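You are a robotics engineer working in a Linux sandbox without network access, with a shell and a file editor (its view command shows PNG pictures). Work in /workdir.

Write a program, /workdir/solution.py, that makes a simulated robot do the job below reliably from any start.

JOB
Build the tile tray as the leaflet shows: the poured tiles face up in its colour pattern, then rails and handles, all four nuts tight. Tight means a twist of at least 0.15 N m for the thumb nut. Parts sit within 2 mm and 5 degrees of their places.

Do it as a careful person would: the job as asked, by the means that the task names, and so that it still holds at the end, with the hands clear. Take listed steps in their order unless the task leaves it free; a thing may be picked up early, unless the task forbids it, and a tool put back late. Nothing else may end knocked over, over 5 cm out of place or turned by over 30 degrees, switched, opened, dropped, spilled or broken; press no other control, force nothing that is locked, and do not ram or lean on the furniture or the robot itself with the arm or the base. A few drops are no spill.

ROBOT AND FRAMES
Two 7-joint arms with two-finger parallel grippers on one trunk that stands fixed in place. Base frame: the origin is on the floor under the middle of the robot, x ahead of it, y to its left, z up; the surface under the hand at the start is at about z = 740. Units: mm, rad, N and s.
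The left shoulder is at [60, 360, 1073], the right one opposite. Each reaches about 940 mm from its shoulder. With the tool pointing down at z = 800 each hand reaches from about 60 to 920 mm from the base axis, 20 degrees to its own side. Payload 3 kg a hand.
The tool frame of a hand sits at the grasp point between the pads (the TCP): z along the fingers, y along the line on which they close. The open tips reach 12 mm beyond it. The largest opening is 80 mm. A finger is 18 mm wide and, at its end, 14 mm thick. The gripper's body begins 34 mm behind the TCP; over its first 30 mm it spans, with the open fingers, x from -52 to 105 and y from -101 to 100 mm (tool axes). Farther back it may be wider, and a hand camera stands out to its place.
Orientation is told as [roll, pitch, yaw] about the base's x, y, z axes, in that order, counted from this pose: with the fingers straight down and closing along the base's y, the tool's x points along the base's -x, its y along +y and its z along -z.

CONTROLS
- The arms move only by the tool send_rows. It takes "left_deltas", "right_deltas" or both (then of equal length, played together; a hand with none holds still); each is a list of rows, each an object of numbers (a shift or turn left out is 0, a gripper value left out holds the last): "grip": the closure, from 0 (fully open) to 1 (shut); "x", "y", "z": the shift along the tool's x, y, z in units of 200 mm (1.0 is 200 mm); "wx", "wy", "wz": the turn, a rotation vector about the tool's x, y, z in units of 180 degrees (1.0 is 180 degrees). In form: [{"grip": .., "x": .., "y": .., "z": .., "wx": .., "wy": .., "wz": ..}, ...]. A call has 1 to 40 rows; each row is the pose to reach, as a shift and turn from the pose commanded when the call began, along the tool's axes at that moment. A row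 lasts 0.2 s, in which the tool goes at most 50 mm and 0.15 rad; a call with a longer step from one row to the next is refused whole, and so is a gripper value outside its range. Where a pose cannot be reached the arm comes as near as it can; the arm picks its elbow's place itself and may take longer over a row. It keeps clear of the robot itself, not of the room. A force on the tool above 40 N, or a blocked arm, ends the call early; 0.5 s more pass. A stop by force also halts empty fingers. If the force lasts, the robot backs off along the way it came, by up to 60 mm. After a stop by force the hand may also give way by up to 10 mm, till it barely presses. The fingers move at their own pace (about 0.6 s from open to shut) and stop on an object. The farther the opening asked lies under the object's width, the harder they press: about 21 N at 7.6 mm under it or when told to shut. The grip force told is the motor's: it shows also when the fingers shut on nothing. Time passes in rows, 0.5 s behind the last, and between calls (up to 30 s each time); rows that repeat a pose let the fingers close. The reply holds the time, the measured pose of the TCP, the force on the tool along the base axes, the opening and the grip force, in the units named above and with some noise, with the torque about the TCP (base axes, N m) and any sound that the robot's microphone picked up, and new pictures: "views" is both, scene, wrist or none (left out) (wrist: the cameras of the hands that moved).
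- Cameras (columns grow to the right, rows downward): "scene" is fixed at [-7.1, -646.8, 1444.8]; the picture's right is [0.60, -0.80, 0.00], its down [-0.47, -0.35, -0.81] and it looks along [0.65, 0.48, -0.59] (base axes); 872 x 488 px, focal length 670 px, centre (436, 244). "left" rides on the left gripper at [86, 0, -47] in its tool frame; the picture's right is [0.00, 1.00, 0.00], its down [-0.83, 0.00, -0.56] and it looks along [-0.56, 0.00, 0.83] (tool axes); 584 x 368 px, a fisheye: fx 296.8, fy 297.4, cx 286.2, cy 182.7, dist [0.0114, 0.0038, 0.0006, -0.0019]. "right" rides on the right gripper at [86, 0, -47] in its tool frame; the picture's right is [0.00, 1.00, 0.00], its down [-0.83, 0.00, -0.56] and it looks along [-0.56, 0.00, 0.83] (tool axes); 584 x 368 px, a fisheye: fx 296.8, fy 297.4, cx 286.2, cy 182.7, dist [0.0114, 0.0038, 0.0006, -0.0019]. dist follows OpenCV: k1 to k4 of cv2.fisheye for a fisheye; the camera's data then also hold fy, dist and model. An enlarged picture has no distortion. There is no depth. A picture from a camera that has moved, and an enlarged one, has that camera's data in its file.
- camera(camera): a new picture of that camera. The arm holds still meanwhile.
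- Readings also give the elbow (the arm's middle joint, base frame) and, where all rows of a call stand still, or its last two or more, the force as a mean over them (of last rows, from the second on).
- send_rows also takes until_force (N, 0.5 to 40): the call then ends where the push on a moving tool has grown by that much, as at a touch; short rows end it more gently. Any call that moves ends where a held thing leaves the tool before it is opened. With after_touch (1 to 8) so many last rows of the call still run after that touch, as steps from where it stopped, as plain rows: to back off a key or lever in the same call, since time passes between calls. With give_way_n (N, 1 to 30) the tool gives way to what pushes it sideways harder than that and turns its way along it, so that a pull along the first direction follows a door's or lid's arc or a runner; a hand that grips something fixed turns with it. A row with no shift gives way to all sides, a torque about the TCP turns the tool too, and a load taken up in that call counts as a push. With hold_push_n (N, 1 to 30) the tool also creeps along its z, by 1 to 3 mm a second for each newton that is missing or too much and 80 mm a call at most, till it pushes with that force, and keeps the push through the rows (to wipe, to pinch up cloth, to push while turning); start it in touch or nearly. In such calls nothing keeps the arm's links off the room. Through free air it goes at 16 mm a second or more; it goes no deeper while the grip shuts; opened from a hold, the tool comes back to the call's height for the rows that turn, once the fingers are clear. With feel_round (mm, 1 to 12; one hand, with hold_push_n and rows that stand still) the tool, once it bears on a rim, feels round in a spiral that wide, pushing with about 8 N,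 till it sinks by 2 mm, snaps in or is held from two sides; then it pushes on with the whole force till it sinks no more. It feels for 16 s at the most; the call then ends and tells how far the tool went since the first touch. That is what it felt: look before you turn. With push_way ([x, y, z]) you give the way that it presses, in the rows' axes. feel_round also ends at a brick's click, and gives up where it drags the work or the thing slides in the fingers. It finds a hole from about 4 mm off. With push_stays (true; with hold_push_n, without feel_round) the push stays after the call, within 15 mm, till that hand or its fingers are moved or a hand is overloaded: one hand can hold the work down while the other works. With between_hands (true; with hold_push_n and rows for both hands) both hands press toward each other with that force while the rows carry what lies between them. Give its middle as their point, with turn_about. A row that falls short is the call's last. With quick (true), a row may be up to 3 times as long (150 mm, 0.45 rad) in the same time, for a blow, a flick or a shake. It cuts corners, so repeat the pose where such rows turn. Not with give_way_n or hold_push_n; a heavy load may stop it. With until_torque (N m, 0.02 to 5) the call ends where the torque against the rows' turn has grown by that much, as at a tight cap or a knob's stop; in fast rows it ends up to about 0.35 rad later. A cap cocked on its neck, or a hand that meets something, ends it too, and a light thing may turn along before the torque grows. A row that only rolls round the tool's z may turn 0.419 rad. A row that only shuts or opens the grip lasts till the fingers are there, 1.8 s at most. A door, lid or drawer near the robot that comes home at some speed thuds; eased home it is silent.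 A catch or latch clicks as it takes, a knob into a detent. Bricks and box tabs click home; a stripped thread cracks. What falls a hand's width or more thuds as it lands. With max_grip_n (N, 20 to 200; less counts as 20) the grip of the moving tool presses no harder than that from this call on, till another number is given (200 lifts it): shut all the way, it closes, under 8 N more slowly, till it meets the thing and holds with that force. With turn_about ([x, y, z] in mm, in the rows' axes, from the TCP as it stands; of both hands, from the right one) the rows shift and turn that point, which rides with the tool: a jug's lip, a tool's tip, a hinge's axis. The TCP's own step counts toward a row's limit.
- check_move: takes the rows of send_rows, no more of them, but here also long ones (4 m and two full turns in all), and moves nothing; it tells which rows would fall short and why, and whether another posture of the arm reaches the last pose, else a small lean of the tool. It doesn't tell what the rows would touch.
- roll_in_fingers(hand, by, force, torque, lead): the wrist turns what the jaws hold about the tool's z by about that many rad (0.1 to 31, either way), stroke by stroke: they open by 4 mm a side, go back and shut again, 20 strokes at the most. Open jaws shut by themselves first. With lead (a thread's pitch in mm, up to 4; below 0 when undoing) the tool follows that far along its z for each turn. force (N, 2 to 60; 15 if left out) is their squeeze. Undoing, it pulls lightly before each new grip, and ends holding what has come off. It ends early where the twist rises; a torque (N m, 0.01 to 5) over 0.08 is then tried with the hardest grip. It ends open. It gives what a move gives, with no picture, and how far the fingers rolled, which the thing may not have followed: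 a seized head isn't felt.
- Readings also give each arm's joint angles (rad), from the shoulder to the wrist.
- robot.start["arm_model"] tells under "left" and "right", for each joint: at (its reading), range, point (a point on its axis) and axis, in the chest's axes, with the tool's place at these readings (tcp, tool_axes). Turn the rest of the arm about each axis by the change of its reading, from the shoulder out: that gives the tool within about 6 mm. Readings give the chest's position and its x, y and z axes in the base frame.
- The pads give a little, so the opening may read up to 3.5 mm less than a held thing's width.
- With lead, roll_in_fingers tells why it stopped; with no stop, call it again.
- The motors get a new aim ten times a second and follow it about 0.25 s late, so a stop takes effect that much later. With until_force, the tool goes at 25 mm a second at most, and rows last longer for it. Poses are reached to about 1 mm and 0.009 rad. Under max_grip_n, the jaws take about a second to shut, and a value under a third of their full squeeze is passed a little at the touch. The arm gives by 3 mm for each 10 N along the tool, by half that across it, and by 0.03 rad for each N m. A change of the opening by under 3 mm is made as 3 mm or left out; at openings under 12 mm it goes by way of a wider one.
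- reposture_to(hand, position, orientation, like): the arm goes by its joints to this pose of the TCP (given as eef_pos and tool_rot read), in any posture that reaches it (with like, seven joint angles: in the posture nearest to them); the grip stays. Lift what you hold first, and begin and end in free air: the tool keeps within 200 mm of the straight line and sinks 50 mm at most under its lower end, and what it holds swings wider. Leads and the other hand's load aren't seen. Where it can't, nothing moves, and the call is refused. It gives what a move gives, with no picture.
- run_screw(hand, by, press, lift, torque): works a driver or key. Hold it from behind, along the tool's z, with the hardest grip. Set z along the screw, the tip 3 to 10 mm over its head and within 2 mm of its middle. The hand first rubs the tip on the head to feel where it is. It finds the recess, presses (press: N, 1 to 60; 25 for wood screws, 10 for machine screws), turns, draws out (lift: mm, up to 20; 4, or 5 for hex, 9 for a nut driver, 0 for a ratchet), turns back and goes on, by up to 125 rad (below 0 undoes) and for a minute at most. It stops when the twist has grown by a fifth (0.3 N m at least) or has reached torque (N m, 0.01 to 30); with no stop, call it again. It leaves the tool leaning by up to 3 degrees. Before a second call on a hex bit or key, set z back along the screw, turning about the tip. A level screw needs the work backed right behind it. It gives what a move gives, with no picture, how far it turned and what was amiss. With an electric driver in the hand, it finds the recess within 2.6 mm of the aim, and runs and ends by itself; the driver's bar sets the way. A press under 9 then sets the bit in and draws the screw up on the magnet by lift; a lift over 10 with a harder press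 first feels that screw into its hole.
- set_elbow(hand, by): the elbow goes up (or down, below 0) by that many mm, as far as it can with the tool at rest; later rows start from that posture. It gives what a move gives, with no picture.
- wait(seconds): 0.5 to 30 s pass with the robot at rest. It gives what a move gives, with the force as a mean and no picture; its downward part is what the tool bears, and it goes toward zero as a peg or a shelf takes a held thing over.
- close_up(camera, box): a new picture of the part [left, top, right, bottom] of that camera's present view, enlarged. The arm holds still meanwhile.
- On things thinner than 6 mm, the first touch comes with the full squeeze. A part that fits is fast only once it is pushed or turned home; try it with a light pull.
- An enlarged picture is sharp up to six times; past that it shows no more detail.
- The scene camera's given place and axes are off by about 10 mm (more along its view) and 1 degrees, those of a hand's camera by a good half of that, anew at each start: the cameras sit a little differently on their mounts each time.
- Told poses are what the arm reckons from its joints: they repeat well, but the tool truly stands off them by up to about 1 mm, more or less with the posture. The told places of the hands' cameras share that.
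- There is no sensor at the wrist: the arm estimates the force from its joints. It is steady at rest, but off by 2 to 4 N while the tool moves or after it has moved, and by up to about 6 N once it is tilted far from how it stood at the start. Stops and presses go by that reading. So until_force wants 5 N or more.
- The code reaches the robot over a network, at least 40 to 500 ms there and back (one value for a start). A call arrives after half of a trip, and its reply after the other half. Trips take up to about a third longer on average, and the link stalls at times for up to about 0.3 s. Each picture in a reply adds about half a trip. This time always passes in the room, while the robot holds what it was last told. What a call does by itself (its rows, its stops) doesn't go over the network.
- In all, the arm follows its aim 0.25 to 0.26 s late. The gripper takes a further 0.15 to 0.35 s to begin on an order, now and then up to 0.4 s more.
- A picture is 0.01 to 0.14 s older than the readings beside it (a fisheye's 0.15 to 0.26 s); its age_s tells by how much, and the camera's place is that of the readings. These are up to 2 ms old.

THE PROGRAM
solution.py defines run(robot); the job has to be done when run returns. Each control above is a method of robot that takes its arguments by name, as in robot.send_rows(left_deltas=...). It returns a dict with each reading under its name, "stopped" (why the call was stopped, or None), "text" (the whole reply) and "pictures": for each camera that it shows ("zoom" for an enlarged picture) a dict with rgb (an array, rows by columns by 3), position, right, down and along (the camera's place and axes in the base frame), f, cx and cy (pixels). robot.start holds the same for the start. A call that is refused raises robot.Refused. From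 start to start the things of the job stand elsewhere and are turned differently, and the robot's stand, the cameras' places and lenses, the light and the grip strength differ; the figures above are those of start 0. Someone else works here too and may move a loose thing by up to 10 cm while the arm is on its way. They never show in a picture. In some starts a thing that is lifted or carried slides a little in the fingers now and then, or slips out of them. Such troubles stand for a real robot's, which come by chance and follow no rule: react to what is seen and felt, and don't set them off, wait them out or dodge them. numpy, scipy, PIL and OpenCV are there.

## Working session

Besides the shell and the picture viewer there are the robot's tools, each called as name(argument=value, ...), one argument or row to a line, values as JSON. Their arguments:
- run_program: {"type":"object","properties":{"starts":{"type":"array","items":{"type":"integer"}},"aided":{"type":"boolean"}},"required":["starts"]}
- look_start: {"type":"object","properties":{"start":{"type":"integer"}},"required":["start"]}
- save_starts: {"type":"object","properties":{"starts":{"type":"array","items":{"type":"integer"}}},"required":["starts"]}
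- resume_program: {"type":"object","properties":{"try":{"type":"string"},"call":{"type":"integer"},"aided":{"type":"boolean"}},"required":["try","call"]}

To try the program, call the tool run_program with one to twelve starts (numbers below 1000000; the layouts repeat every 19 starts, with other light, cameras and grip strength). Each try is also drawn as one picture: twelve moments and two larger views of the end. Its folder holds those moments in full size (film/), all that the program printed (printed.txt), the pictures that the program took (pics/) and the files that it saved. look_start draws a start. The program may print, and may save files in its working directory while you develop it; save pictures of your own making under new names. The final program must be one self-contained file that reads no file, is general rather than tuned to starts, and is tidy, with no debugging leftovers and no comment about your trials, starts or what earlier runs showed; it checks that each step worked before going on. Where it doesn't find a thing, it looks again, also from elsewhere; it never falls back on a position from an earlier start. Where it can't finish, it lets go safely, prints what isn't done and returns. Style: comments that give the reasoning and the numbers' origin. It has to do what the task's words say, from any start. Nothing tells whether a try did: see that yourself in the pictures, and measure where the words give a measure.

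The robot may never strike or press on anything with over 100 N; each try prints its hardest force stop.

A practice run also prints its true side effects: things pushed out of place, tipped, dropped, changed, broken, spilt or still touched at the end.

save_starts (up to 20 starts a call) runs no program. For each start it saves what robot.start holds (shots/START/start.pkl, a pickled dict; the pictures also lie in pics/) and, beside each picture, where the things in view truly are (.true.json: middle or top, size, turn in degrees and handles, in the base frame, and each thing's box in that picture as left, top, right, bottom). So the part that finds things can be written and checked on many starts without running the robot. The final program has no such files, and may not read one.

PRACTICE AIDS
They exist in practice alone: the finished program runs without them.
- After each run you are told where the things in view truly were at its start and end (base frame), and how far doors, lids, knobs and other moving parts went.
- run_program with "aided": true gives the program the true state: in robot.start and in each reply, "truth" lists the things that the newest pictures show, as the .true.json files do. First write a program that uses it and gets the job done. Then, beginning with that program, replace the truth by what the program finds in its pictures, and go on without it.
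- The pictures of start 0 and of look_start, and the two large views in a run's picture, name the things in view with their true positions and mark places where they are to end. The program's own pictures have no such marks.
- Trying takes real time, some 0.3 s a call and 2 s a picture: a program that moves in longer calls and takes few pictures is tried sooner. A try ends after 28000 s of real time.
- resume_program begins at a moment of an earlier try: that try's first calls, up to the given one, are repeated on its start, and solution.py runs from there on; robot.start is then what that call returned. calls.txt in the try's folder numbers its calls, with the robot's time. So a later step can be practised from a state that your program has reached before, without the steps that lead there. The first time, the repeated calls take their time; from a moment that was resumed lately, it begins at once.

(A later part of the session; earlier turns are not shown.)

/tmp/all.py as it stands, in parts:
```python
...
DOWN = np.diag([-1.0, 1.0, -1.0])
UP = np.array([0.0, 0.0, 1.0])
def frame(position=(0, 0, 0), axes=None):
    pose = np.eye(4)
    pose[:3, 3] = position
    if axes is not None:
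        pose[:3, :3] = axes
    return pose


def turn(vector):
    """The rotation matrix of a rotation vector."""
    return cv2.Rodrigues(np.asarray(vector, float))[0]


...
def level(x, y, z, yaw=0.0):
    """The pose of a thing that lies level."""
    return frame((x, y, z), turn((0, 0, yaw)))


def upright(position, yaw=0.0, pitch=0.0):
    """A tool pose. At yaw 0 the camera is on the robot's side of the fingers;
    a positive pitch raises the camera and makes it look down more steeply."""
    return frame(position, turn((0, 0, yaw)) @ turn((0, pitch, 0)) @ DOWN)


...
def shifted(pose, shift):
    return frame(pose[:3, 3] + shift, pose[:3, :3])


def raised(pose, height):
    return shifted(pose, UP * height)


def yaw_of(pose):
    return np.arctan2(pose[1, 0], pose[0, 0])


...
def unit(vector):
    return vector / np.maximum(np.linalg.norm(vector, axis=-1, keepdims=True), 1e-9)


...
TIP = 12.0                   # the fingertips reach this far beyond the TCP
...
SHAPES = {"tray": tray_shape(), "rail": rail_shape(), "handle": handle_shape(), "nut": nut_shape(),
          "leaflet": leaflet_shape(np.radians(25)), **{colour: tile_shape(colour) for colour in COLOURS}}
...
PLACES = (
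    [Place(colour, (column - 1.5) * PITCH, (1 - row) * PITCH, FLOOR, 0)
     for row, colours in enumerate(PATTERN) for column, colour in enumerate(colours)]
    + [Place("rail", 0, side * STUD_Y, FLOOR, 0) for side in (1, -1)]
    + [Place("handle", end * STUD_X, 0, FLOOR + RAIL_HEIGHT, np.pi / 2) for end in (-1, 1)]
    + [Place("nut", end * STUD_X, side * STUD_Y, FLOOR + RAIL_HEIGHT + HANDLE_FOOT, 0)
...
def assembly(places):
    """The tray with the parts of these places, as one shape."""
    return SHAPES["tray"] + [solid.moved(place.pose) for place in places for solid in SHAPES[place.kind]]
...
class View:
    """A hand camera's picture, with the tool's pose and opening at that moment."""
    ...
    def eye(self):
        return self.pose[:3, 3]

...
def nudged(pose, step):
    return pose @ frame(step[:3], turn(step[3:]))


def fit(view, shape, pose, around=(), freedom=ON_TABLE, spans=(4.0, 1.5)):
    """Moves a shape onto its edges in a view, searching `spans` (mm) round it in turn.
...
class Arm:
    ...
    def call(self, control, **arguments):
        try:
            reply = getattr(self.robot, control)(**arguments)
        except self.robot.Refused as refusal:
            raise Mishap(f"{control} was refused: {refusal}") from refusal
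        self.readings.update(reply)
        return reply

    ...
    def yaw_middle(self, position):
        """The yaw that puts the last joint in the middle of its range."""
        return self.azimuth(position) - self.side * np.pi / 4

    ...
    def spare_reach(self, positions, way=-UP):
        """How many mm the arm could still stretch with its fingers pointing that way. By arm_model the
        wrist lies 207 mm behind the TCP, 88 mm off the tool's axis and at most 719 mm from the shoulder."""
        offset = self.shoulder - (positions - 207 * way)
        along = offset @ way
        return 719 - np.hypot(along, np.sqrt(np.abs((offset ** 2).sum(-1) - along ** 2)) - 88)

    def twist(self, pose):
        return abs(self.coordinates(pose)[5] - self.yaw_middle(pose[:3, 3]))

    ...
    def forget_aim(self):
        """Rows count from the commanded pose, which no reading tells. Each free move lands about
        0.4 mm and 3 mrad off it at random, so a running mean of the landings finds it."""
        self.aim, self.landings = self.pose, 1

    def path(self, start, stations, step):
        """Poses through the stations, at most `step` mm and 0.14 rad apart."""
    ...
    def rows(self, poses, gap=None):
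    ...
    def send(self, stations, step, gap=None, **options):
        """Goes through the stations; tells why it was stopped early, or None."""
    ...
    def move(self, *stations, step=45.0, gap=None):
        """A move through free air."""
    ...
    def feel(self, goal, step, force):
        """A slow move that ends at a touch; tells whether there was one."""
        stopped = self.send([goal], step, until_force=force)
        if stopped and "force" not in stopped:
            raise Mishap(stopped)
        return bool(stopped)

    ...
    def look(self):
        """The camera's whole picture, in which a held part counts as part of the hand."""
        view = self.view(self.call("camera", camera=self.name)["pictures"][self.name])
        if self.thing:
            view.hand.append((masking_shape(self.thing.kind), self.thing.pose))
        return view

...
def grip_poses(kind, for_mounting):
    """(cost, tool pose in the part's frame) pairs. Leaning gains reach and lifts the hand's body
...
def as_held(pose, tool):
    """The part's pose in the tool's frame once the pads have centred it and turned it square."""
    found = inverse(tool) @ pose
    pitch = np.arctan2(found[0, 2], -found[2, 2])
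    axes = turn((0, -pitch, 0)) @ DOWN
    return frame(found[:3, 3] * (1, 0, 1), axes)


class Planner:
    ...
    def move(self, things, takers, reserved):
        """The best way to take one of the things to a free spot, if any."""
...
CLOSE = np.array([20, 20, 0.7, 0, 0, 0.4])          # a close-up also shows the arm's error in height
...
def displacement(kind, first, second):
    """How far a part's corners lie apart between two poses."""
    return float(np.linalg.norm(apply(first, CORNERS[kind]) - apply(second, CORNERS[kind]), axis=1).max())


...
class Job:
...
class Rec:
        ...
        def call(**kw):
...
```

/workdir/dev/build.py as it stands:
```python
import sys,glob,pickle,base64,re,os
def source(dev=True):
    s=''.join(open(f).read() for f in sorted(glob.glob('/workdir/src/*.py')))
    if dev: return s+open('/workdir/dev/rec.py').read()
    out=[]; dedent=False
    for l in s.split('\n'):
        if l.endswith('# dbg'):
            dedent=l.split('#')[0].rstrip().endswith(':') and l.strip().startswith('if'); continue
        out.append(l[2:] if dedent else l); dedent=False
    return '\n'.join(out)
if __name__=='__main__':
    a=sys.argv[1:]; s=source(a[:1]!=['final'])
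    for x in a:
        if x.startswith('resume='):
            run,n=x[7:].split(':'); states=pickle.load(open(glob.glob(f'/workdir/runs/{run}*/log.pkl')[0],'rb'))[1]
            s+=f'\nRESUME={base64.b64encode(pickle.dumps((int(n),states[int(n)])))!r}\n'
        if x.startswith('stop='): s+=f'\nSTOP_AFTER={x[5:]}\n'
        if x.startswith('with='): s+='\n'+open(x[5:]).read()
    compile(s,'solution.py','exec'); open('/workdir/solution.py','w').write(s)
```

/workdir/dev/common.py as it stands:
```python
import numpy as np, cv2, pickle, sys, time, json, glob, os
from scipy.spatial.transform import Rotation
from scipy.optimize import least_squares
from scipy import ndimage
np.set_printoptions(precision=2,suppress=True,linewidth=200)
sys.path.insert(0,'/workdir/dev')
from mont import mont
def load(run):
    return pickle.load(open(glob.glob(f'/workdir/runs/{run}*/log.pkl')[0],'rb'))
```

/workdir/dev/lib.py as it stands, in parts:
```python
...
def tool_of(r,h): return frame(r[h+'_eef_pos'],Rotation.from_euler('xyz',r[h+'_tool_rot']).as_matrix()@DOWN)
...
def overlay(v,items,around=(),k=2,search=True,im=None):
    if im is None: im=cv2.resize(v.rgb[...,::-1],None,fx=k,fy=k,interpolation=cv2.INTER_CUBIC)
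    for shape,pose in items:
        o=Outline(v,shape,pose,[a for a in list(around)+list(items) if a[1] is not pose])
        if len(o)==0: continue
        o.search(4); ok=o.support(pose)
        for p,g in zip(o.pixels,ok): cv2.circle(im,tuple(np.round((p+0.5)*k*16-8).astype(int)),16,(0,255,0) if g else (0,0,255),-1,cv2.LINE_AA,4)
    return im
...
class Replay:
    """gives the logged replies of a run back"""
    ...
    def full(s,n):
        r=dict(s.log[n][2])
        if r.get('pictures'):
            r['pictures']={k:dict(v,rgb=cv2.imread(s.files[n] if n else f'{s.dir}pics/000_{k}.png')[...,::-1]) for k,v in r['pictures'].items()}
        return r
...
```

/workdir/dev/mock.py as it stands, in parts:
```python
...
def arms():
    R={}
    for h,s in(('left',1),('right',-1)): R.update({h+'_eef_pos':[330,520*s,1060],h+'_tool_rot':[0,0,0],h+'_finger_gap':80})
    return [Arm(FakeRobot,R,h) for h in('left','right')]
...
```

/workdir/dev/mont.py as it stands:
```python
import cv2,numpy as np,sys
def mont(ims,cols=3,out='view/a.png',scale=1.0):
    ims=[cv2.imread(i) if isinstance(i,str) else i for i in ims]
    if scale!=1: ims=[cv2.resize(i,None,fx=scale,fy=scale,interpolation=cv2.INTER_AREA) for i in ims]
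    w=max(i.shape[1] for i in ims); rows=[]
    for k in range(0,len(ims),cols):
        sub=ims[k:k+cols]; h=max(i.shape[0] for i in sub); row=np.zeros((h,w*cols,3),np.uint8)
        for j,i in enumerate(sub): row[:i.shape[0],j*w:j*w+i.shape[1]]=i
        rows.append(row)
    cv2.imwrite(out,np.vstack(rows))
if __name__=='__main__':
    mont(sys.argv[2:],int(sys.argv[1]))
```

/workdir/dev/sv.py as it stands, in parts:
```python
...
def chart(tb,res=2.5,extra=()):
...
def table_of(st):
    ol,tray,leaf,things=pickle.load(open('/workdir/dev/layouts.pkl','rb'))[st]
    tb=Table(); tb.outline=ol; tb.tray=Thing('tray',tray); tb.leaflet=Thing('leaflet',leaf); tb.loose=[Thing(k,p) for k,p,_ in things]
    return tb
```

View /workdir/view/a.png

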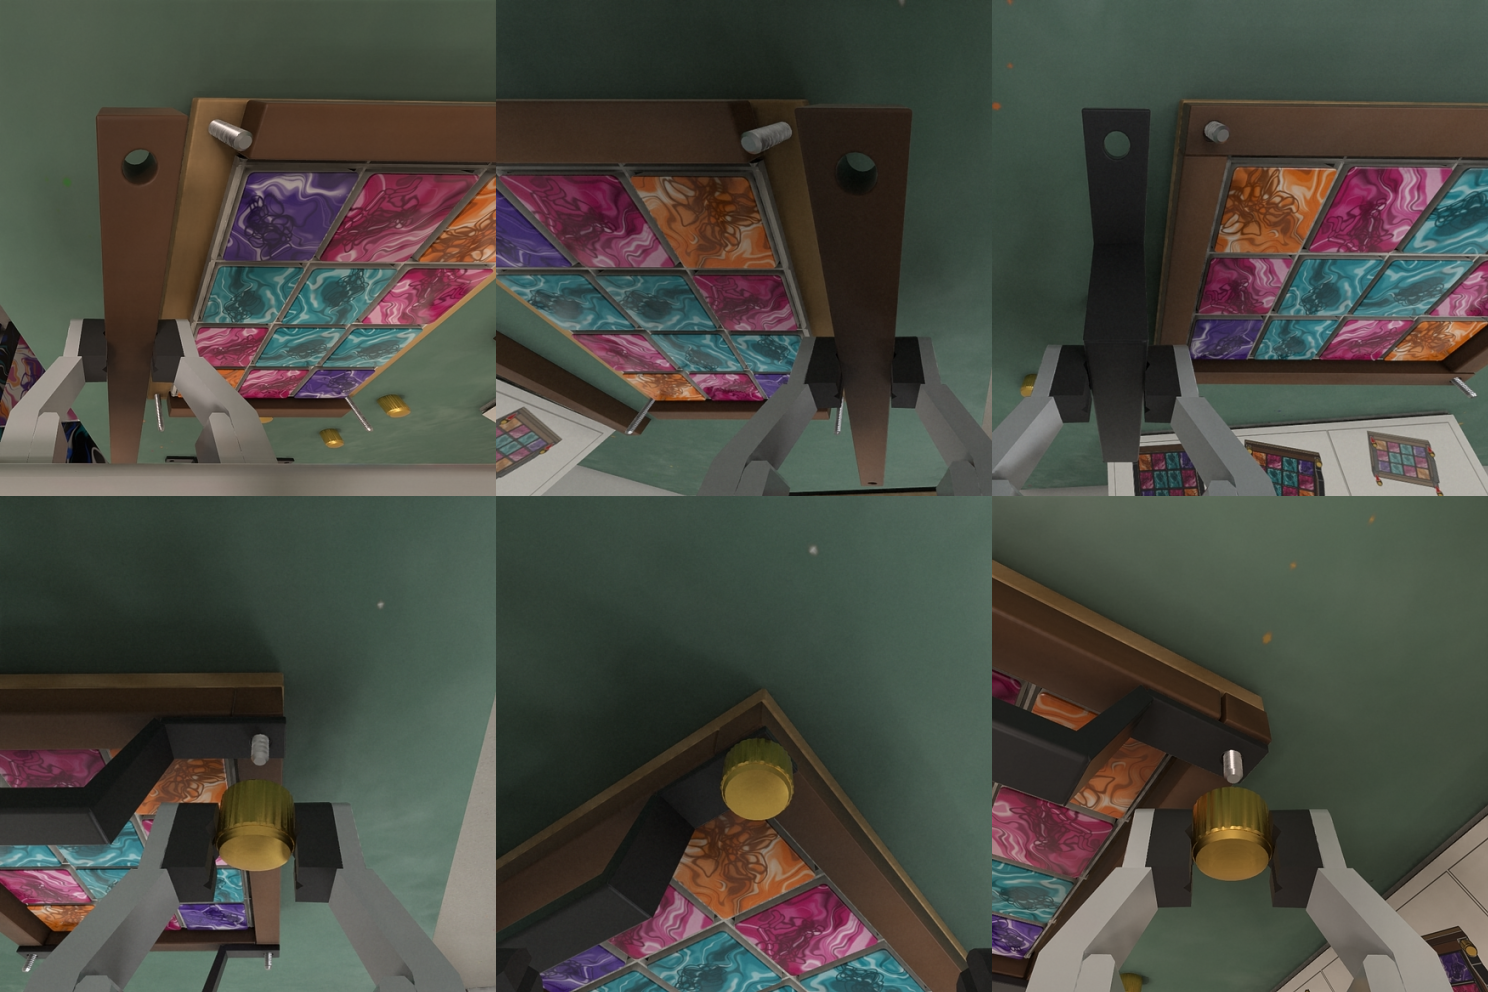

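```bash
cd /workdir && cat > /tmp/j.py <<'E'
import sys; sys.path.insert(0,'/workdir/dev')
from lib import *
r=Replay(sys.argv[1]); h=sys.argv[2]
if len(sys.argv)<4:
    m=r.log[0][2]['arm_model'][h]
    print(m if not isinstance(m,dict) else {k:v for k,v in m.items()})
last=None
for n,(a,kw,rep) in sorted(r.log.items()):
    if isinstance(rep,str) or h+'_joint angles' not in rep: continue
    q=np.array(rep[h+'_joint angles']); p=np.array(rep[h+'_eef_pos'])
    if last is None or np.linalg.norm(p-last)>120:
        print(n,p.round(),np.array(rep[h+'_tool_rot']),q,np.array(rep[h+'_elbow']).round()); last=p
E
python3 /tmp/j.py 016_start139 right | head -40
```

```text
{'at': [0.19268, 0.04294, 0.08412, 2.1012, -0.00454, 0.99798, 0.2789], 'range': [[-2.86234, 2.86234], [-1.72788, 1.72788], [-2.86234, 2.86234], [0.10472, 3.03687], [-2.86234, 2.86234], [-0.57596, 3.12414], [-3.64774, 2.07694]], 'point': [[60.0, -360.0, 0.0], [60.0, -360.0, 0.0], [73.3, -357.4, 315.7], [152.6, -334.9, 312.2], [505.9, -234.1, 173.3], [505.9, -234.1, 173.3], [590.5, -209.9, 66.2]], 'axis': [[0.0, 0.0, 1.0], [-0.1914, 0.9815, 0.0], [0.0422, 0.0082, 0.9991], [-0.2731, 0.962, 0.0036], [0.8077, 0.2313, -0.5423], [-0.2754, 0.9613, -0.0001], [-0.0002, -0.0002, -1.0]], 'slides': [False, False, False, False, False, False, False], 'tcp': [590.4, -209.9, -33.8], 'tool_axes': [[-1.0, -0.0002, 0.0002], [-0.0002, 1.0, -0.0002], [-0.0002, -0.0002, -1.0]]}
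0 [ 590. -210. 1039.] [0. 0. 0.] [ 0.19  0.04  0.08  2.1  -0.01  1.    0.28] [ 153. -335. 1385.]
2 [ 700. -251. 1069.] [0.  0.1 0. ] [0.13 0.38 0.04 1.54 0.   1.32 0.17] [ 251. -331. 1337.]
4 [ 599. -430. 1070.] [-0.   0.2 -0. ] [-0.05  0.11 -0.08  1.9  -0.02  1.33 -0.12] [ 175. -372. 1378.]
6 [ 470. -270. 1070.] [ 0.    0.25 -0.  ] [ 0.11 -0.24  0.08  2.29  0.07  1.32  0.16] [  65. -352. 1399.]
8 [ 330. -519. 1060.] [0. 0. 0.] [-0.21 -0.79 -0.3   2.77 -0.23  1.15 -0.33] [-110. -350. 1352.]
16 [ 817. -106.  935.] [-0.   -0.11  1.14] [ 0.29  0.96  0.03  0.96  0.06  1.15 -0.85] [ 352. -270. 1187.]
18 [682.  62. 947.] [0.   0.04 0.54] [ 0.63  0.81 -0.06  1.17  0.05  1.2   0.04] [ 293. -195. 1232.]
20 [ 777. -103.  950.] [0.   0.09 0.38] [ 0.42  0.93 -0.14  0.95  0.11  1.37 -0.08] [ 340. -247. 1198.]
22 [713. 101. 936.] [ 0.   -0.11 -0.2 ] [ 0.75  0.97 -0.22  0.95  0.11  1.15  0.8 ] [ 296. -164. 1185.]
24 [ 330. -520. 1060.] [-0. -0.  0.] [ 0.2  -0.94 -0.66  2.74 -0.55  1.27 -0.05] [-143. -453. 1312.]
34 [574. -34. 868.] [ 0.   -0.    1.34] [ 1.02  0.51 -0.47  1.99  0.34  0.72 -1.  ] [ 207. -194. 1313.]
43 [ 680. -340.  829.] [-0. -0.  0.] [ 0.7   0.72 -0.71  1.91  0.67  0.76 -0.39] [ 290. -235. 1268.]
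49 [ 330. -520. 1060.] [ 0.  0. -0.] [ 0.32 -1.02 -0.75  2.73 -0.64  1.35  0.04] [-148. -489. 1290.]
119 [ 700. -250. 1070.] [0.01 0.1  0.  ] [ 0.77  0.48 -0.76  1.53  0.34  1.36 -0.04] [ 242. -262. 1326.]
121 [ 600. -430. 1070.] [ 0.   0.2 -0. ] [ 0.75  0.17 -0.92  1.9   0.11  1.34 -0.21] [ 181. -337. 1376.]
123 [ 470. -270. 1070.] [-0.01  0.25 -0.  ] [ 0.95 -0.31 -0.7   2.29 -0.14  1.34  0.35] [  82. -421. 1393.]
125 [ 330. -520. 1060.] [ 0. -0. -0.] [ 0.38 -1.07 -0.79  2.72 -0.69  1.38  0.09] [-151. -507. 1275.]
247 [582. 199. 830.] [-0.    0.01  1.04] [ 1.09  1.05 -0.44  1.13  0.43  1.05 -0.41] [ 235. -100. 1165.]
256 [722. -93. 804.] [-0.   -0.    1.68] [ 0.66  0.89 -0.35  1.48  0.37  0.84 -1.49] [ 310. -201. 1210.]
264 [ 330. -520. 1060.] [0.01 0.   0.  ] [ 0.18 -0.93 -0.64  2.74 -0.52  1.26 -0.07] [-141. -446. 1316.]
334 [ 700. -249. 1070.] [-0.   0.1  0. ] [ 0.57  0.42 -0.5   1.54  0.21  1.34  0.04] [ 244. -288. 1333.]
336 [ 599. -431. 1070.] [-0.    0.2  -0.01] [ 0.5   0.14 -0.65  1.9   0.05  1.33 -0.17] [ 178. -352. 1377.]
338 [ 469. -269. 1070.] [0.   0.25 0.  ] [ 0.65 -0.26 -0.42  2.3  -0.05  1.32  0.26] [  73. -393. 1398.]
340 [ 329. -520. 1060.] [0. 0. 0.] [ 0.22 -0.95 -0.67  2.74 -0.56  1.28 -0.04] [-145. -457. 1308.]
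359 [ 630. -340.  867.] [-0.  0. -0.] [ 0.69  0.47 -0.65  2.13  0.44  0.68 -0.26] [ 247. -271. 1326.]
368 [538. -83. 813.] [ 0.   -0.01  1.68] [ 0.76  0.46 -0.22  2.2   0.22  0.5  -1.31] [ 227. -226. 1319.]
373 [558. 230. 828.] [-0.   -0.01  1.57] [ 0.96  1.03 -0.15  1.09  0.15  1.02 -0.77] [ 249. -110. 1165.]
379 [ 700. -249. 1071.] [-0.   0.1 -0. ] [ 0.68  0.45 -0.64  1.53  0.27  1.35  0.01] [ 243. -275. 1330.]
381 [ 600. -430. 1070.] [0.   0.2  0.01] [ 0.63  0.15 -0.79  1.9   0.08  1.33 -0.2 ] [ 179. -346. 1377.]
383 [ 470. -270. 1070.] [-0.    0.25 -0.  ] [ 0.83 -0.29 -0.59  2.3  -0.1   1.33  0.31] [  77. -409. 1395.]
385 [ 330. -520. 1060.] [ 0.   -0.    0.01] [ 0.29 -1.01 -0.73  2.73 -0.62  1.33  0.01] [-148. -481. 1294.]
410 [ 732. -193.  868.] [0.   0.   0.26] [ 0.77  0.8  -0.64  1.59  0.56  0.94 -0.33] [ 291. -206. 1246.]
419 [791. -55. 813.] [-0.    0.    1.68] [ 0.55  1.2  -0.31  0.85  0.32  1.12 -1.39] [ 349. -213. 1115.]
424 [630. 180. 828.] [0. 0. 0.] [ 1.02  1.17 -0.5   0.94  0.52  1.14  0.57] [ 261. -109. 1130.]
430 [ 699. -250. 1070.] [0.  0.1 0. ] [ 0.83  0.51 -0.84  1.53  0.38  1.38 -0.07] [ 242. -253. 1322.]
432 [ 600. -430. 1070.] [0.  0.2 0. ] [ 0.79  0.19 -0.97  1.9   0.12  1.34 -0.23] [ 182. -333. 1375.]
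434 [ 469. -270. 1070.] [-0.    0.25 -0.  ] [ 1.   -0.33 -0.74  2.29 -0.15  1.34  0.36] [  83. -428. 1392.]
436 [ 330. -520. 1060.] [-0.  0. -0.] [ 0.4  -1.09 -0.8   2.72 -0.7   1.4   0.1 ] [-150. -513. 1271.]
461 [ 656. -505.  889.] [-0.    0.    0.06] [ 1.98 -0.75 -2.12  1.93 -0.81  0.95  0.2 ] [ 222. -559. 1275.]
```

```bash
cd /workdir && cat > dev/cases.py <<'E'
"""Collects the tray measurements of logged runs (by replaying the log's own readings)."""
import sys; sys.path.insert(0,'/workdir/dev')
from lib import *
import re
def cases(run):
    r=Replay(run); lines=open(r.dir+'trace.txt').read().split('\n'); out=[]; n=0; cp=None; place=0; R={}; reads={}
    for k,(a,kw,rep) in sorted(r.log.items()):
        if not isinstance(rep,str): R.update(rep)
        if a=='close_up': reads[k]=dict(R)
    for i,l in enumerate(lines):
        if re.match(r'\d+ ',l): n=int(l.split()[0])
        if l.startswith('## checkpoint'): cp=int(l.split()[2])
        if l.startswith('## === PLACE'): place=int(l.split()[3])
        if l.startswith('##   tray') and n in reads and not (out and out[-1]['n']==n):
            v=[float(x) for x in re.findall(r'-?\d+\.?\d*',l)]
            h=r.log[n][1]['camera']; st=r.states[cp]; R=reads[n]
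            view=View(r.full(n)['pictures']['zoom'],tool_of(R,h),st['arms'][h=='right']['mount'],R[h+'_finger_gap'])
            out.append(dict(n=n,view=view,state=st,place=PLACES[place],holding=R[h+'_grip_force']>5,old=v,arm=h,built=[PLACES[i] for i in st['built']],
                            pose=level(v[1],v[2],740,np.radians(v[4]))))
    return out
def held_of(c):
    kind=c['place'].kind; return as_held(np.eye(4),grip_poses(kind,True)[0][1])
E
cat > /tmp/v2.py <<'E'
import sys; sys.path.insert(0,'/workdir/dev')
from cases import *
from mont import mont
C={c['n']:c for c in cases('016_start137')}
ims=[]
for n in map(int,sys.argv[1:]):
    c=C[n]; v=c['view']; around=[(SHAPES[c['place'].kind],v.tool@held_of(c))] if c['holding'] else []
    built=c['built']+([] if c['holding'] else [c['place']])
    shape=assembly(tuple(built))
    pose,s=fit(v,shape,c['pose'],around,CLOSE,(4,2,1))
    print(n,s,pose[:3,3],np.degrees(yaw_of(pose)),c['old'][:5])
    v2=View.__new__(View); v2.__dict__.update(v.__dict__); v2.rgb=np.clip(v.rgb*1.5,0,255).astype(np.uint8)
    im=cv2.resize(v2.rgb[...,::-1],None,fx=1.3,fy=1.3,interpolation=cv2.INTER_CUBIC)
    ims.append(overlay(v,[(shape,pose)],around,k=1.3,im=im))
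mont(ims,2)
E
python3 /tmp/v2.py 303 387
```

```text
303 0.75 [678.03  80.42 740.1 ] 78.65549925633118 [0.34, 679.17, 82.09, 739.78, 79.39]
387 0.7260981912144703 [676.67  82.64 739.7 ] 78.92905665112536 [0.65, 676.44, 82.53, 740.07, 78.88]
```

View /workdir/view/a.png

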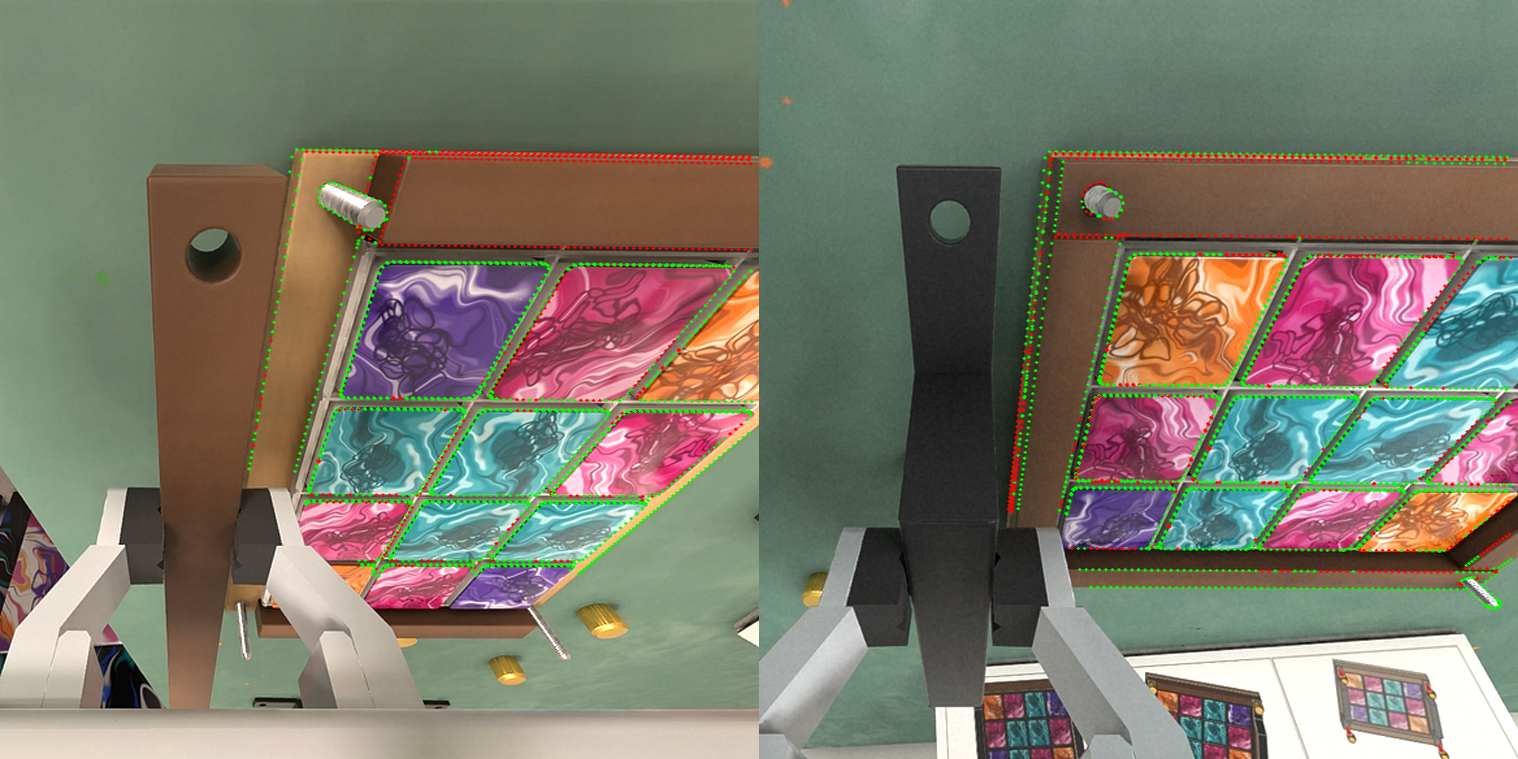

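```bash
cd /workdir && cat dev/dims.py; cat > /tmp/v3.py <<'E'
import sys; sys.path.insert(0,'/workdir/dev')
from cases import *
from mont import mont
C={c['n']:c for c in cases('016_start137')}
ims=[]
for n,(x0,y0) in ((303,(205,90)),(336,(235,90)),(369,(230,90)),(342,(20,230))):
    c=C[n]; v=c['view']; around=[(SHAPES[c['place'].kind],v.tool@held_of(c))] if c['holding'] else []
    built=c['built']+([] if c['holding'] else [c['place']])
    shape=assembly(tuple(built))
    pose,s=fit(v,shape,c['pose'],around,CLOSE,(4,2,1))
    k=4.5
    im=cv2.resize(np.clip(v.rgb*1.8,0,255).astype(np.uint8)[...,::-1],None,fx=k,fy=k,interpolation=cv2.INTER_CUBIC)
    im=overlay(v,[(shape,pose)],around,k=k,im=im)
    ims.append(im[int(y0*k):int((y0+125)*k),int(x0*k):int((x0+160)*k)])
mont(ims,2)
E
python3 /tmp/v3.py
```

```text
import sys; sys.path.insert(0,'dev')
from lib import *
sets=[]
log=load('009_start32'); V=views_of(log,{'left':mount_of([-4.38,7.66,-3.73],[-0.38,4.1,-9.38]),'right':mount_of([8.81,-1.12,-10.73],[1.71,-5.79,6.73])})
T=level(551.3,18.2,740,np.radians(-92.55))
vs=[V[k] for k in(3,5,7,69)]
log=load('008'); V=views_of(log,{'left':mount_of([-5.97,2.24,-4.75],[-6.47,3.82,1.11]),'right':MOUNT})
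vs+=[V[k] for k in(3,5,7,19,21,23,25,28)]
def tray(d):
    floor=d['floor']
    shape=[prism(rectangle(d['L'],d['W']),d['z0'],floor,'wood')]
    ridge=np.array([[-d['rw'],0],[d['rw'],0],[d['rw'],d['rh1']],[d['rt'],d['rh']],[-d['rt'],d['rh']],[-d['rw'],d['rh1']]])+[0,floor]
    for line in np.arange(-2,2.1)*PITCH: shape.append(extruded(ridge+[line,0],1,-1.5*PITCH-2,1.5*PITCH+2,'ridge'))
    for line in np.arange(-1.5,1.6)*PITCH: shape.append(extruded(ridge+[line,0],0,-2*PITCH-2,2*PITCH+2,'ridge'))
    for end in(-1,1): shape.append(prism(rectangle(d['xo']-d['xi'],d['el'],end*(d['xo']+d['xi'])/2),floor,d['eh'],'walnut'))
    for a in(-1,1):
        for b in(-1,1):
            o=circle(d['sd'],a*d['sx'],b*d['sy'],12); shape+=[prism(o,floor,d['st']-1.5,'steel'),prism(o,d['st']-1.5,d['st'],'steel',0.6)]
    return shape
d=dict(floor=11.8,L=257.6,W=204.2,z0=2.2,rw=2,rh1=4.4,rt=1.1,rh=5.9,xo=128.9,xi=108.5,el=165.5,eh=26.8,sd=6,sx=119,sy=93,st=40.8)
def fit_dims(vs,make,d,keys,poses,its=4,free=FREE,around=lambda i:()):
    for it in range(its):
        J=[];r=[];n=len(keys);sup=[]
        for i,v in enumerate(vs):
            poses[i],s=fit(v,make(d),poses[i],around(i),freedom=free,spans=(3,1.5) if it==0 else (1.5,)); sup.append(s)
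            sh=make(d); o=Outline(v,sh,poses[i],around(i)); o.search(6); t,w=o.pull(np.zeros(len(o)),2.5 if it<2 else 1.2)
            cols=[]
            for k in keys:
                sh2=make({**d,k:d[k]+0.01}); P=o.points.copy()
                for j in np.unique(o.owners):
                    m=o.owners==j; a=sh[j].corners[sh[j].edges]; b=sh2[j].corners[sh2[j].edges]
                    u=a[:,1]-a[:,0]; f=np.clip(((P[m][:,None]-a[:,0])*u).sum(-1)/(u*u).sum(-1),0,1)
                    e=np.linalg.norm(a[:,0]+f[...,None]*u-P[m][:,None],axis=-1).argmin(1); f=f[np.arange(len(e)),e][:,None]
                    P[m]=b[e,0]*(1-f)+b[e,1]*f
                cols.append(((v.project(apply(poses[i],P))-o.pixels)*o.normals).sum(1)/0.01)
            A=np.column_stack(cols)*np.sqrt(w)[:,None]; t=t*np.sqrt(w)
            B=np.column_stack([o.shift(nudged(poses[i],1e-4*b))/1e-4 for b in np.diag(free)[free>0]])*np.sqrt(w)[:,None]
            Q,_=np.linalg.qr(B); J.append(A-Q@(Q.T@A)); r.append(t-Q@(Q.T@t))
        J=np.vstack(J); r=np.concatenate(r); x=np.linalg.solve(J.T@J+30*np.eye(n),J.T@r)
        for k,e in zip(keys,x): d[k]=round(float(d[k]+e),2)
        print(d,np.array(sup))
    return d,poses
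if __name__=='__main__':
    d,poses=fit_dims(vs,tray,d,[k for k in d if k!='floor'],[T]*len(vs),5)
    for p in poses: print(p[:3,3],turn_of(p[:3,:3]@T[:3,:3].T)*1000)
```

View /workdir/view/a.png

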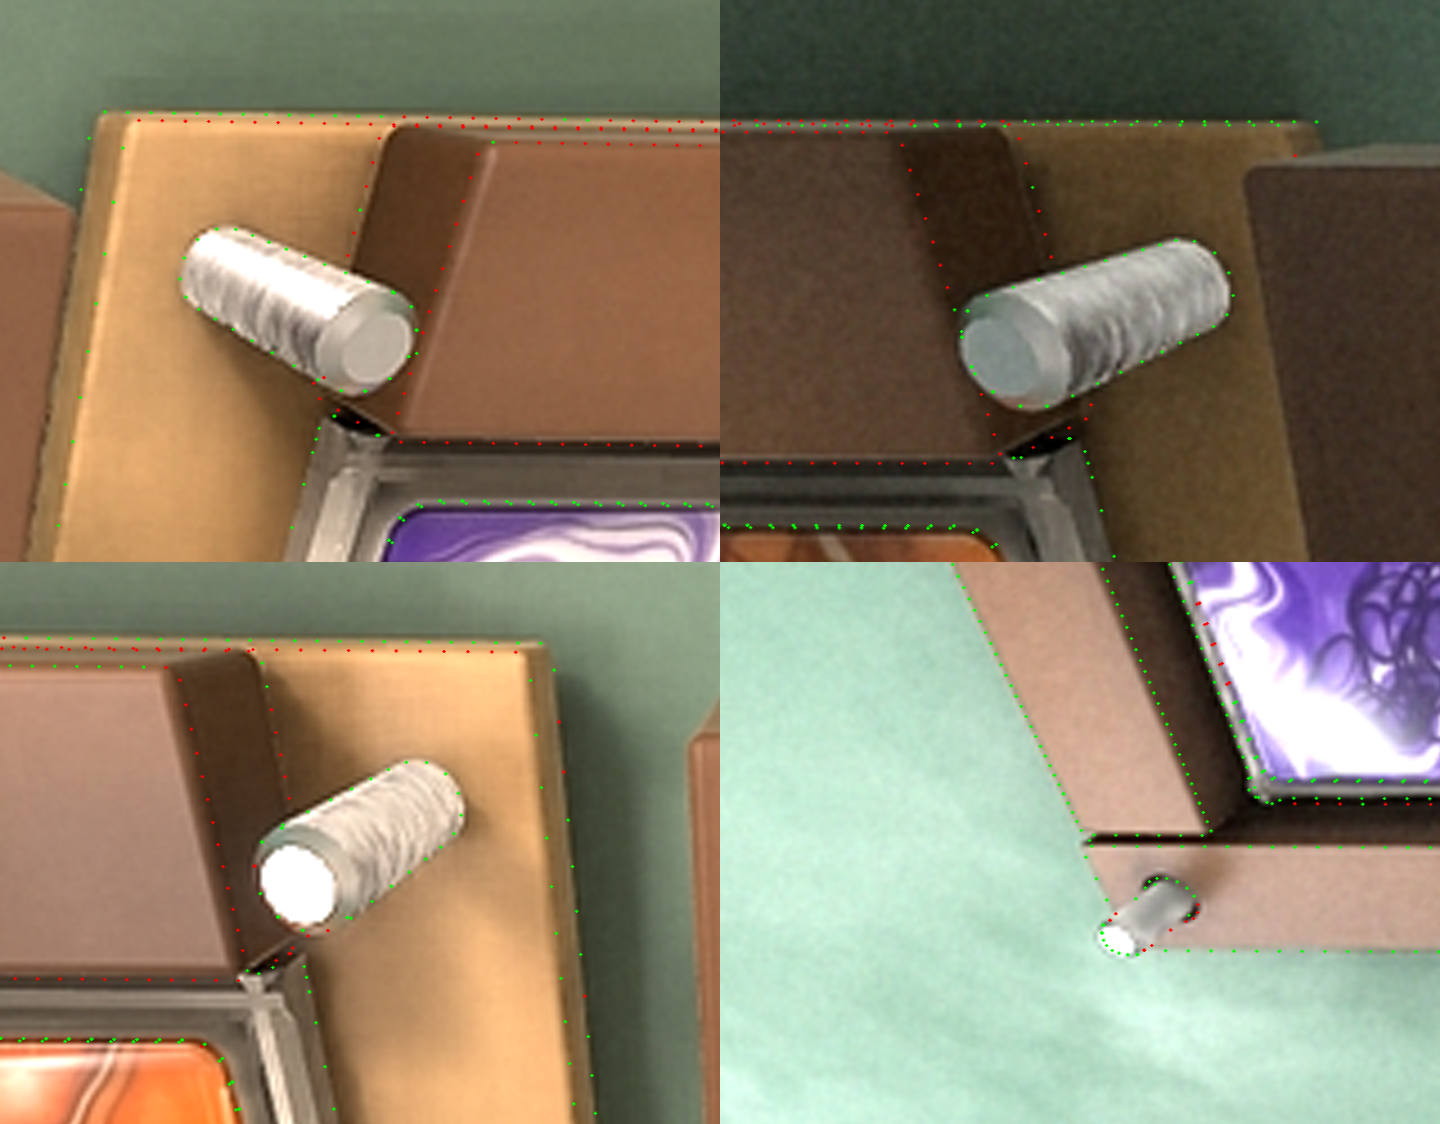

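```bash
cd /workdir && cat > /tmp/v4.py <<'E'
import sys; sys.path.insert(0,'/workdir/dev')
from cases import *
rng=np.random.default_rng(0)
for runname in sys.argv[1:]:
  for c in cases(runname):
    if PLACES.index(c['place'])>16 and c['n']>545: continue
    if PLACES.index(c['place'])<11 and c['n']%4: continue
    v=c['view']; around=[(SHAPES[c['place'].kind],v.tool@held_of(c))] if c['holding'] else []
    built=c['built']+([] if c['holding'] else [c['place']])
    shape=assembly(tuple(built)); t=time.time()
    pose,s=fit(v,shape,c['pose'],around,CLOSE,(4,2,1)); t=time.time()-t
    res=[]
    for k in range(4):
        d=rng.normal(size=2); d*=(4,4,10,10)[k]/np.linalg.norm(d)
        p0=nudged(level(*pose[:2,3],740,yaw_of(pose)),np.array([*d,0,0,0,rng.normal()*0.02]))
        p,s2=fit(v,shape,p0,around,CLOSE,(4,2,1) if k<2 else (14,8,4,2,1)); res+=['%.1f/%.2f'%(displacement('tray',p,pose),s2)]
    print(c['n'],c['arm'][0],PLACES.index(c['place']),'H' if c['holding'] else '-','%.2f'%s,pose[:3,3],'%.2f'%np.degrees(yaw_of(pose)),'old %.2f'%c['old'][0],*res,'%.1fs'%t)
E
python3 /tmp/v4.py 016_start137
```

```text
44 l 0 - 0.90 [679.3   80.87 739.96] 78.68 old 0.94 0.0/0.91 0.0/0.90 0.0/0.90 0.0/0.90 0.1s
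96 l 1 H 0.96 [678.32  80.23 740.09] 78.75 old 0.96 0.0/0.95 0.0/0.96 0.0/0.96 0.0/0.96 0.1s
136 l 3 - 0.81 [678.09  80.22 739.89] 78.70 old 0.80 0.0/0.82 0.0/0.81 0.0/0.81 0.0/0.81 0.1s
164 l 5 H 0.82 [677.88  80.66 740.25] 78.60 old 0.94 0.0/0.84 0.0/0.83 0.0/0.83 0.0/0.82 0.2s
204 l 7 - 0.75 [678.17  80.43 740.01] 78.68 old 0.74 0.0/0.75 0.0/0.75 0.0/0.74 0.0/0.74 0.2s
224 l 8 - 0.76 [678.37  80.51 740.47] 78.59 old 0.83 0.0/0.76 0.0/0.76 0.0/0.76 0.0/0.76 0.1s
260 l 10 - 0.81 [678.05  80.74 740.41] 78.58 old 0.95 0.0/0.81 0.0/0.81 0.0/0.81 0.0/0.81 0.2s
286 l 11 H 0.68 [677.97  80.83 739.9 ] 78.47 old 0.58 0.0/0.68 0.0/0.68 0.0/0.69 0.0/0.68 0.2s
292 l 11 - 0.77 [678.32  80.35 740.11] 78.78 old 0.73 0.0/0.77 0.0/0.77 0.0/0.77 0.0/0.77 0.2s
303 l 12 H 0.75 [678.03  80.42 740.1 ] 78.66 old 0.34 0.0/0.75 0.0/0.75 0.0/0.75 0.0/0.75 0.2s
336 r 12 H 0.76 [677.83  80.83 739.82] 78.73 old 0.71 0.0/0.76 0.0/0.76 0.0/0.76 0.0/0.76 0.2s
342 r 12 - 0.74 [678.07  81.84 739.67] 78.93 old 0.70 0.0/0.74 0.0/0.74 0.0/0.74 0.0/0.74 0.2s
369 l 13 H 0.78 [678.16  80.63 740.21] 78.71 old 0.47 0.0/0.78 0.0/0.78 0.0/0.78 0.0/0.78 0.2s
375 l 13 - 0.81 [678.99  80.52 740.45] 78.71 old 0.70 0.0/0.81 0.0/0.81 0.0/0.81 0.0/0.81 0.2s
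387 r 14 H 0.73 [676.67  82.64 739.7 ] 78.93 old 0.65 0.0/0.73 0.0/0.73 0.0/0.72 0.0/0.73 0.2s
392 r 14 H 0.73 [677.41  81.87 739.65] 78.89 old 0.52 0.0/0.73 0.0/0.73 0.0/0.72 0.0/0.73 0.2s
398 r 14 - 0.77 [677.66  81.35 739.39] 78.78 old 0.71 0.0/0.77 0.0/0.77 0.0/0.77 0.0/0.78 0.2s
425 l 15 H 0.81 [678.95  80.56 739.67] 78.60 old 0.58 0.0/0.81 0.0/0.81 0.0/0.81 0.0/0.81 0.2s
431 l 15 - 0.78 [678.11  80.98 739.51] 78.56 old 0.61 0.0/0.78 0.0/0.79 0.0/0.78 0.0/0.78 0.2s
443 r 16 H 0.56 [677.83  81.25 739.48] 78.65 old 0.44 0.0/0.57 0.0/0.57 0.0/0.56 0.0/0.56 0.3s
452 r 16 - 0.65 [677.43  80.36 739.69] 79.07 old 0.54 0.0/0.65 0.0/0.66 0.0/0.65 0.0/0.65 0.2s
479 l 17 H 0.58 [677.67  79.75 739.19] 78.94 old 0.50 0.0/0.58 0.0/0.58 0.0/0.58 0.0/0.58 0.2s
489 l 17 - 0.52 [677.74  79.39 739.85] 78.45 old 0.18 0.2/0.53 0.2/0.52 0.0/0.52 0.1/0.53 0.1s
532 l 17 H 0.51 [677.58  79.72 739.91] 78.55 old 0.63 0.0/0.52 0.0/0.51 0.0/0.52 0.0/0.51 0.1s
537 l 17 H 0.52 [677.42  79.76 739.76] 78.51 old 0.60 0.0/0.52 0.0/0.51 0.0/0.52 0.0/0.51 0.1s
542 l 17 H 0.51 [677.32  79.92 739.82] 78.51 old 0.63 0.0/0.51 0.0/0.51 0.0/0.51 0.0/0.51 0.1s
```

```bash
cd /workdir && for r in runs/016*; do echo $r; grep -n -B1 "MISHAP" $r/trace.txt | grep -v "^--" | grep -E "left the tool|shut to|no longer|moved" | cut -c1-210 | head -14; done; grep -i -E "left the tool|mishap" runs/015*/printed.txt | cut -c1-200 | head; grep -h "TEXT" runs/016_start137/trace.txt | cut -c1-250 | sort | uniq -c | sort -rn | head -12
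```

```text
runs/016_start134
106:## !!! MISHAP the fingers shut to 0.0 mm on a thing 48.0 mm wide
runs/016_start137
62:## !!! MISHAP the fingers shut to 0.0 mm on a thing 48.0 mm wide
452-##   tray 0.33 [679.06  82.1  739.83] 79.34 moved 3.57
732-##   tray 0.18 [673.82  85.39 740.03] 74.91 moved 17.42
1018-##   tray 0.33 [677.32  79.88 739.98] 78.85 moved 1.08
1091-##   tray 0.32 [677.63  79.44 739.99] 78.71 moved 0.55
1290-##   tray 0.35 [677.12  80.21 740.  ] 78.76 moved 0.92
runs/016_start139
149-108 send_rows left_=4 (1.1) 155.2 [578.6, 160.9, 790.8] [-0.002, 0.005, -2.166] [-0.5, -0.9, -1.2] 31.3 0.2 stopped in row 4 (left hand): the held thing left the tool; the commanded pose is now the measured
150:## !!! MISHAP stopped in row 4 (left hand): the held thing left the tool; the commanded pose is now the measured one
473-323 send_rows left_=20 (2.6) 410.5 [720.7, 109.8, 803.8] [0.002, 0.007, -1.161] [-0.6, -0.3, 0.1] 36.7 0.0 stopped in row 15 (left hand): the held thing left the tool; the commanded pose is now the measured
474:## !!! MISHAP stopped in row 15 (left hand): the held thing left the tool; the commanded pose is now the measured one
538-##   tray 0.35 [659.29 -21.08 739.82] 96.55 moved 2.10
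609-##   tray 0.26 [658.22 -22.05 739.9 ] 97.27 moved 5.00
mishap at 4 magenta the fingers met something on their way down
## !!! MISHAP the fingers met something on their way down
mishap at 12 rail the tray isn't where it was
## !!! MISHAP the tray isn't where it was
mishap at 12 rail the tray isn't where it was
## !!! MISHAP the tray isn't where it was
mishap at 12 rail the tray isn't where it was
## !!! MISHAP the tray isn't where it was
mishap at 12 rail the tray isn't where it was
## !!! MISHAP the tray isn't where it was
      1     TEXT fingers rolled: 3.665 | strokes: 5 | stopped: the twist at the wrist rose to the torque asked for
      1     TEXT fingers rolled: 18.85 | strokes: 7
      1     TEXT fingers rolled: 17.802 | strokes: 7
      1     TEXT fingers rolled: 15.708 | strokes: 6
      1     TEXT fingers rolled: 15.533 | strokes: 6
      1     TEXT fingers rolled: 11.99 | strokes: 8
      1     TEXT fingers rolled: 0.698 | strokes: 4 | stopped: the twist at the wrist rose to the torque asked for
```

```bash
cd /workdir && cat > /tmp/v5.py <<'E'
import sys; sys.path.insert(0,'/workdir/dev')
from sv import *
from mont import mont
ims=[chart(table_of(114+k),res=3.0) for k in (2,16,17)]
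mont(ims,3)
for k in (2,16,17):
    tb=table_of(114+k); print(k,tb.leaflet.pose[:2,3],np.degrees(yaw_of(tb.leaflet.pose)),[(t.kind,t.pose[:2,3].round(),round(np.degrees(yaw_of(t.pose)))) for t in tb.loose if t.pose[0,3]>860])
E
python3 /tmp/v5.py
```

```text
2 [966.37  -3.44] -101.20687906914642 [('orange', array([871., 202.]), 68), ('orange', array([887., 283.]), 37), ('teal', array([876., -88.]), 32), ('purple', array([880., 373.]), 6)]
16 [840.71 193.57] -87.22373574237659 [('teal', array([880., 493.]), 74)]
17 [885.75 -23.19] -89.63797611277181 [('orange', array([899., 492.]), 69), ('purple', array([917., 300.]), 24)]
```

View /workdir/view/a.png

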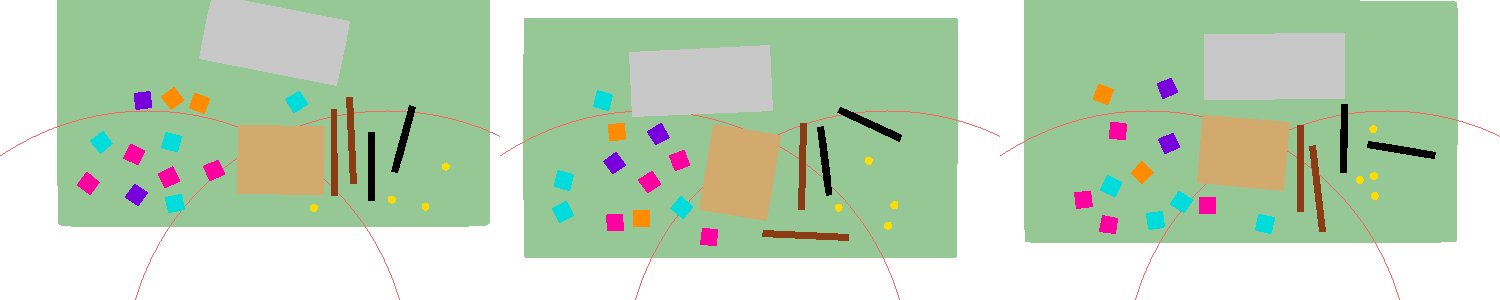

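```bash
cd /workdir && cat > dev/x9.py <<'E'
def run(robot):
    robot=Rec(robot); job=Job(robot); arm=job.arms[0]
    j=lambda:print(arm.readings['left_joint angles'],arm.pose[:3,3])
    arm.move(upright((600,540,1070))); j()
    arm.move(upright((330,520,1060))); arm.move(upright((700,0,1060)));arm.move(upright((330,520,1060))); arm.move(upright((600,540,1070))); j()
    r=arm.call('reposture_to',hand='left',position=[600,540,1070],orientation=[0,0,0],like=[-0.3,0.1,0,1.9,0,1.1,-0.3]); j(); arm.forget_aim()
    print([l for l in r['text'].split('\n') if not l.startswith(('left_','right_','chest'))], r['time_s'])
    tile=np.array([880,493,748.4]); out=unit((tile-arm.shoulder)*(1,1,0))
    def tool_at(tip,yaw,lean):
        axes=turn(np.cross(out,UP)*lean)@turn((0,0,yaw))@DOWN
        return frame(tip-TIP*axes[:,2],axes)
    for yaw in (2.6,2.75,2.9,3.0):
        t=tool_at(tile+UP*150,arm.yaw_middle(tile)-yaw,0.3)
        r=robot.check_move(left_deltas=arm.rows(arm.path(arm.aim,[t],100)[::2]+[t])); print(yaw,{k:v for k,v in r.items() if k!='pictures' and not k.startswith(('left','right','chest'))})
    t=tool_at(tile-out*8+UP*14*np.sin(0.25),np.radians(-90),0.25); print(arm.spare_reach(t[:3,3],t[:3,2]),arm.twist(t))
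    arm.move(raised(shifted(t,-out*150),200),gap=0); arm.move(raised(t,90)); arm.look(); arm.move(raised(t,10))
    print(arm.feel(raised(t,-6),2,5),(arm.pose-t)[:3,3],arm.readings['left_ft_force'])
    arm.look()
    print(arm.send([shifted(arm.aim,-out*50)],10,hold_push_n=6,push_way=[float(v) for v in -UP@arm.aim[:3,:3]]),(arm.pose-t)[:3,3],arm.readings['left_ft_force'])
    arm.look(); arm.forget_aim()
    print(arm.send([raised(shifted(arm.aim,-out*40),-2)],10),(arm.pose-t)[:3,3],arm.readings['left_ft_force'])
    arm.look()
    arm.move(raised(arm.aim,80)); arm.look()
E
python3 dev/build.py with=dev/x9.py
```

```text
(no output)
```

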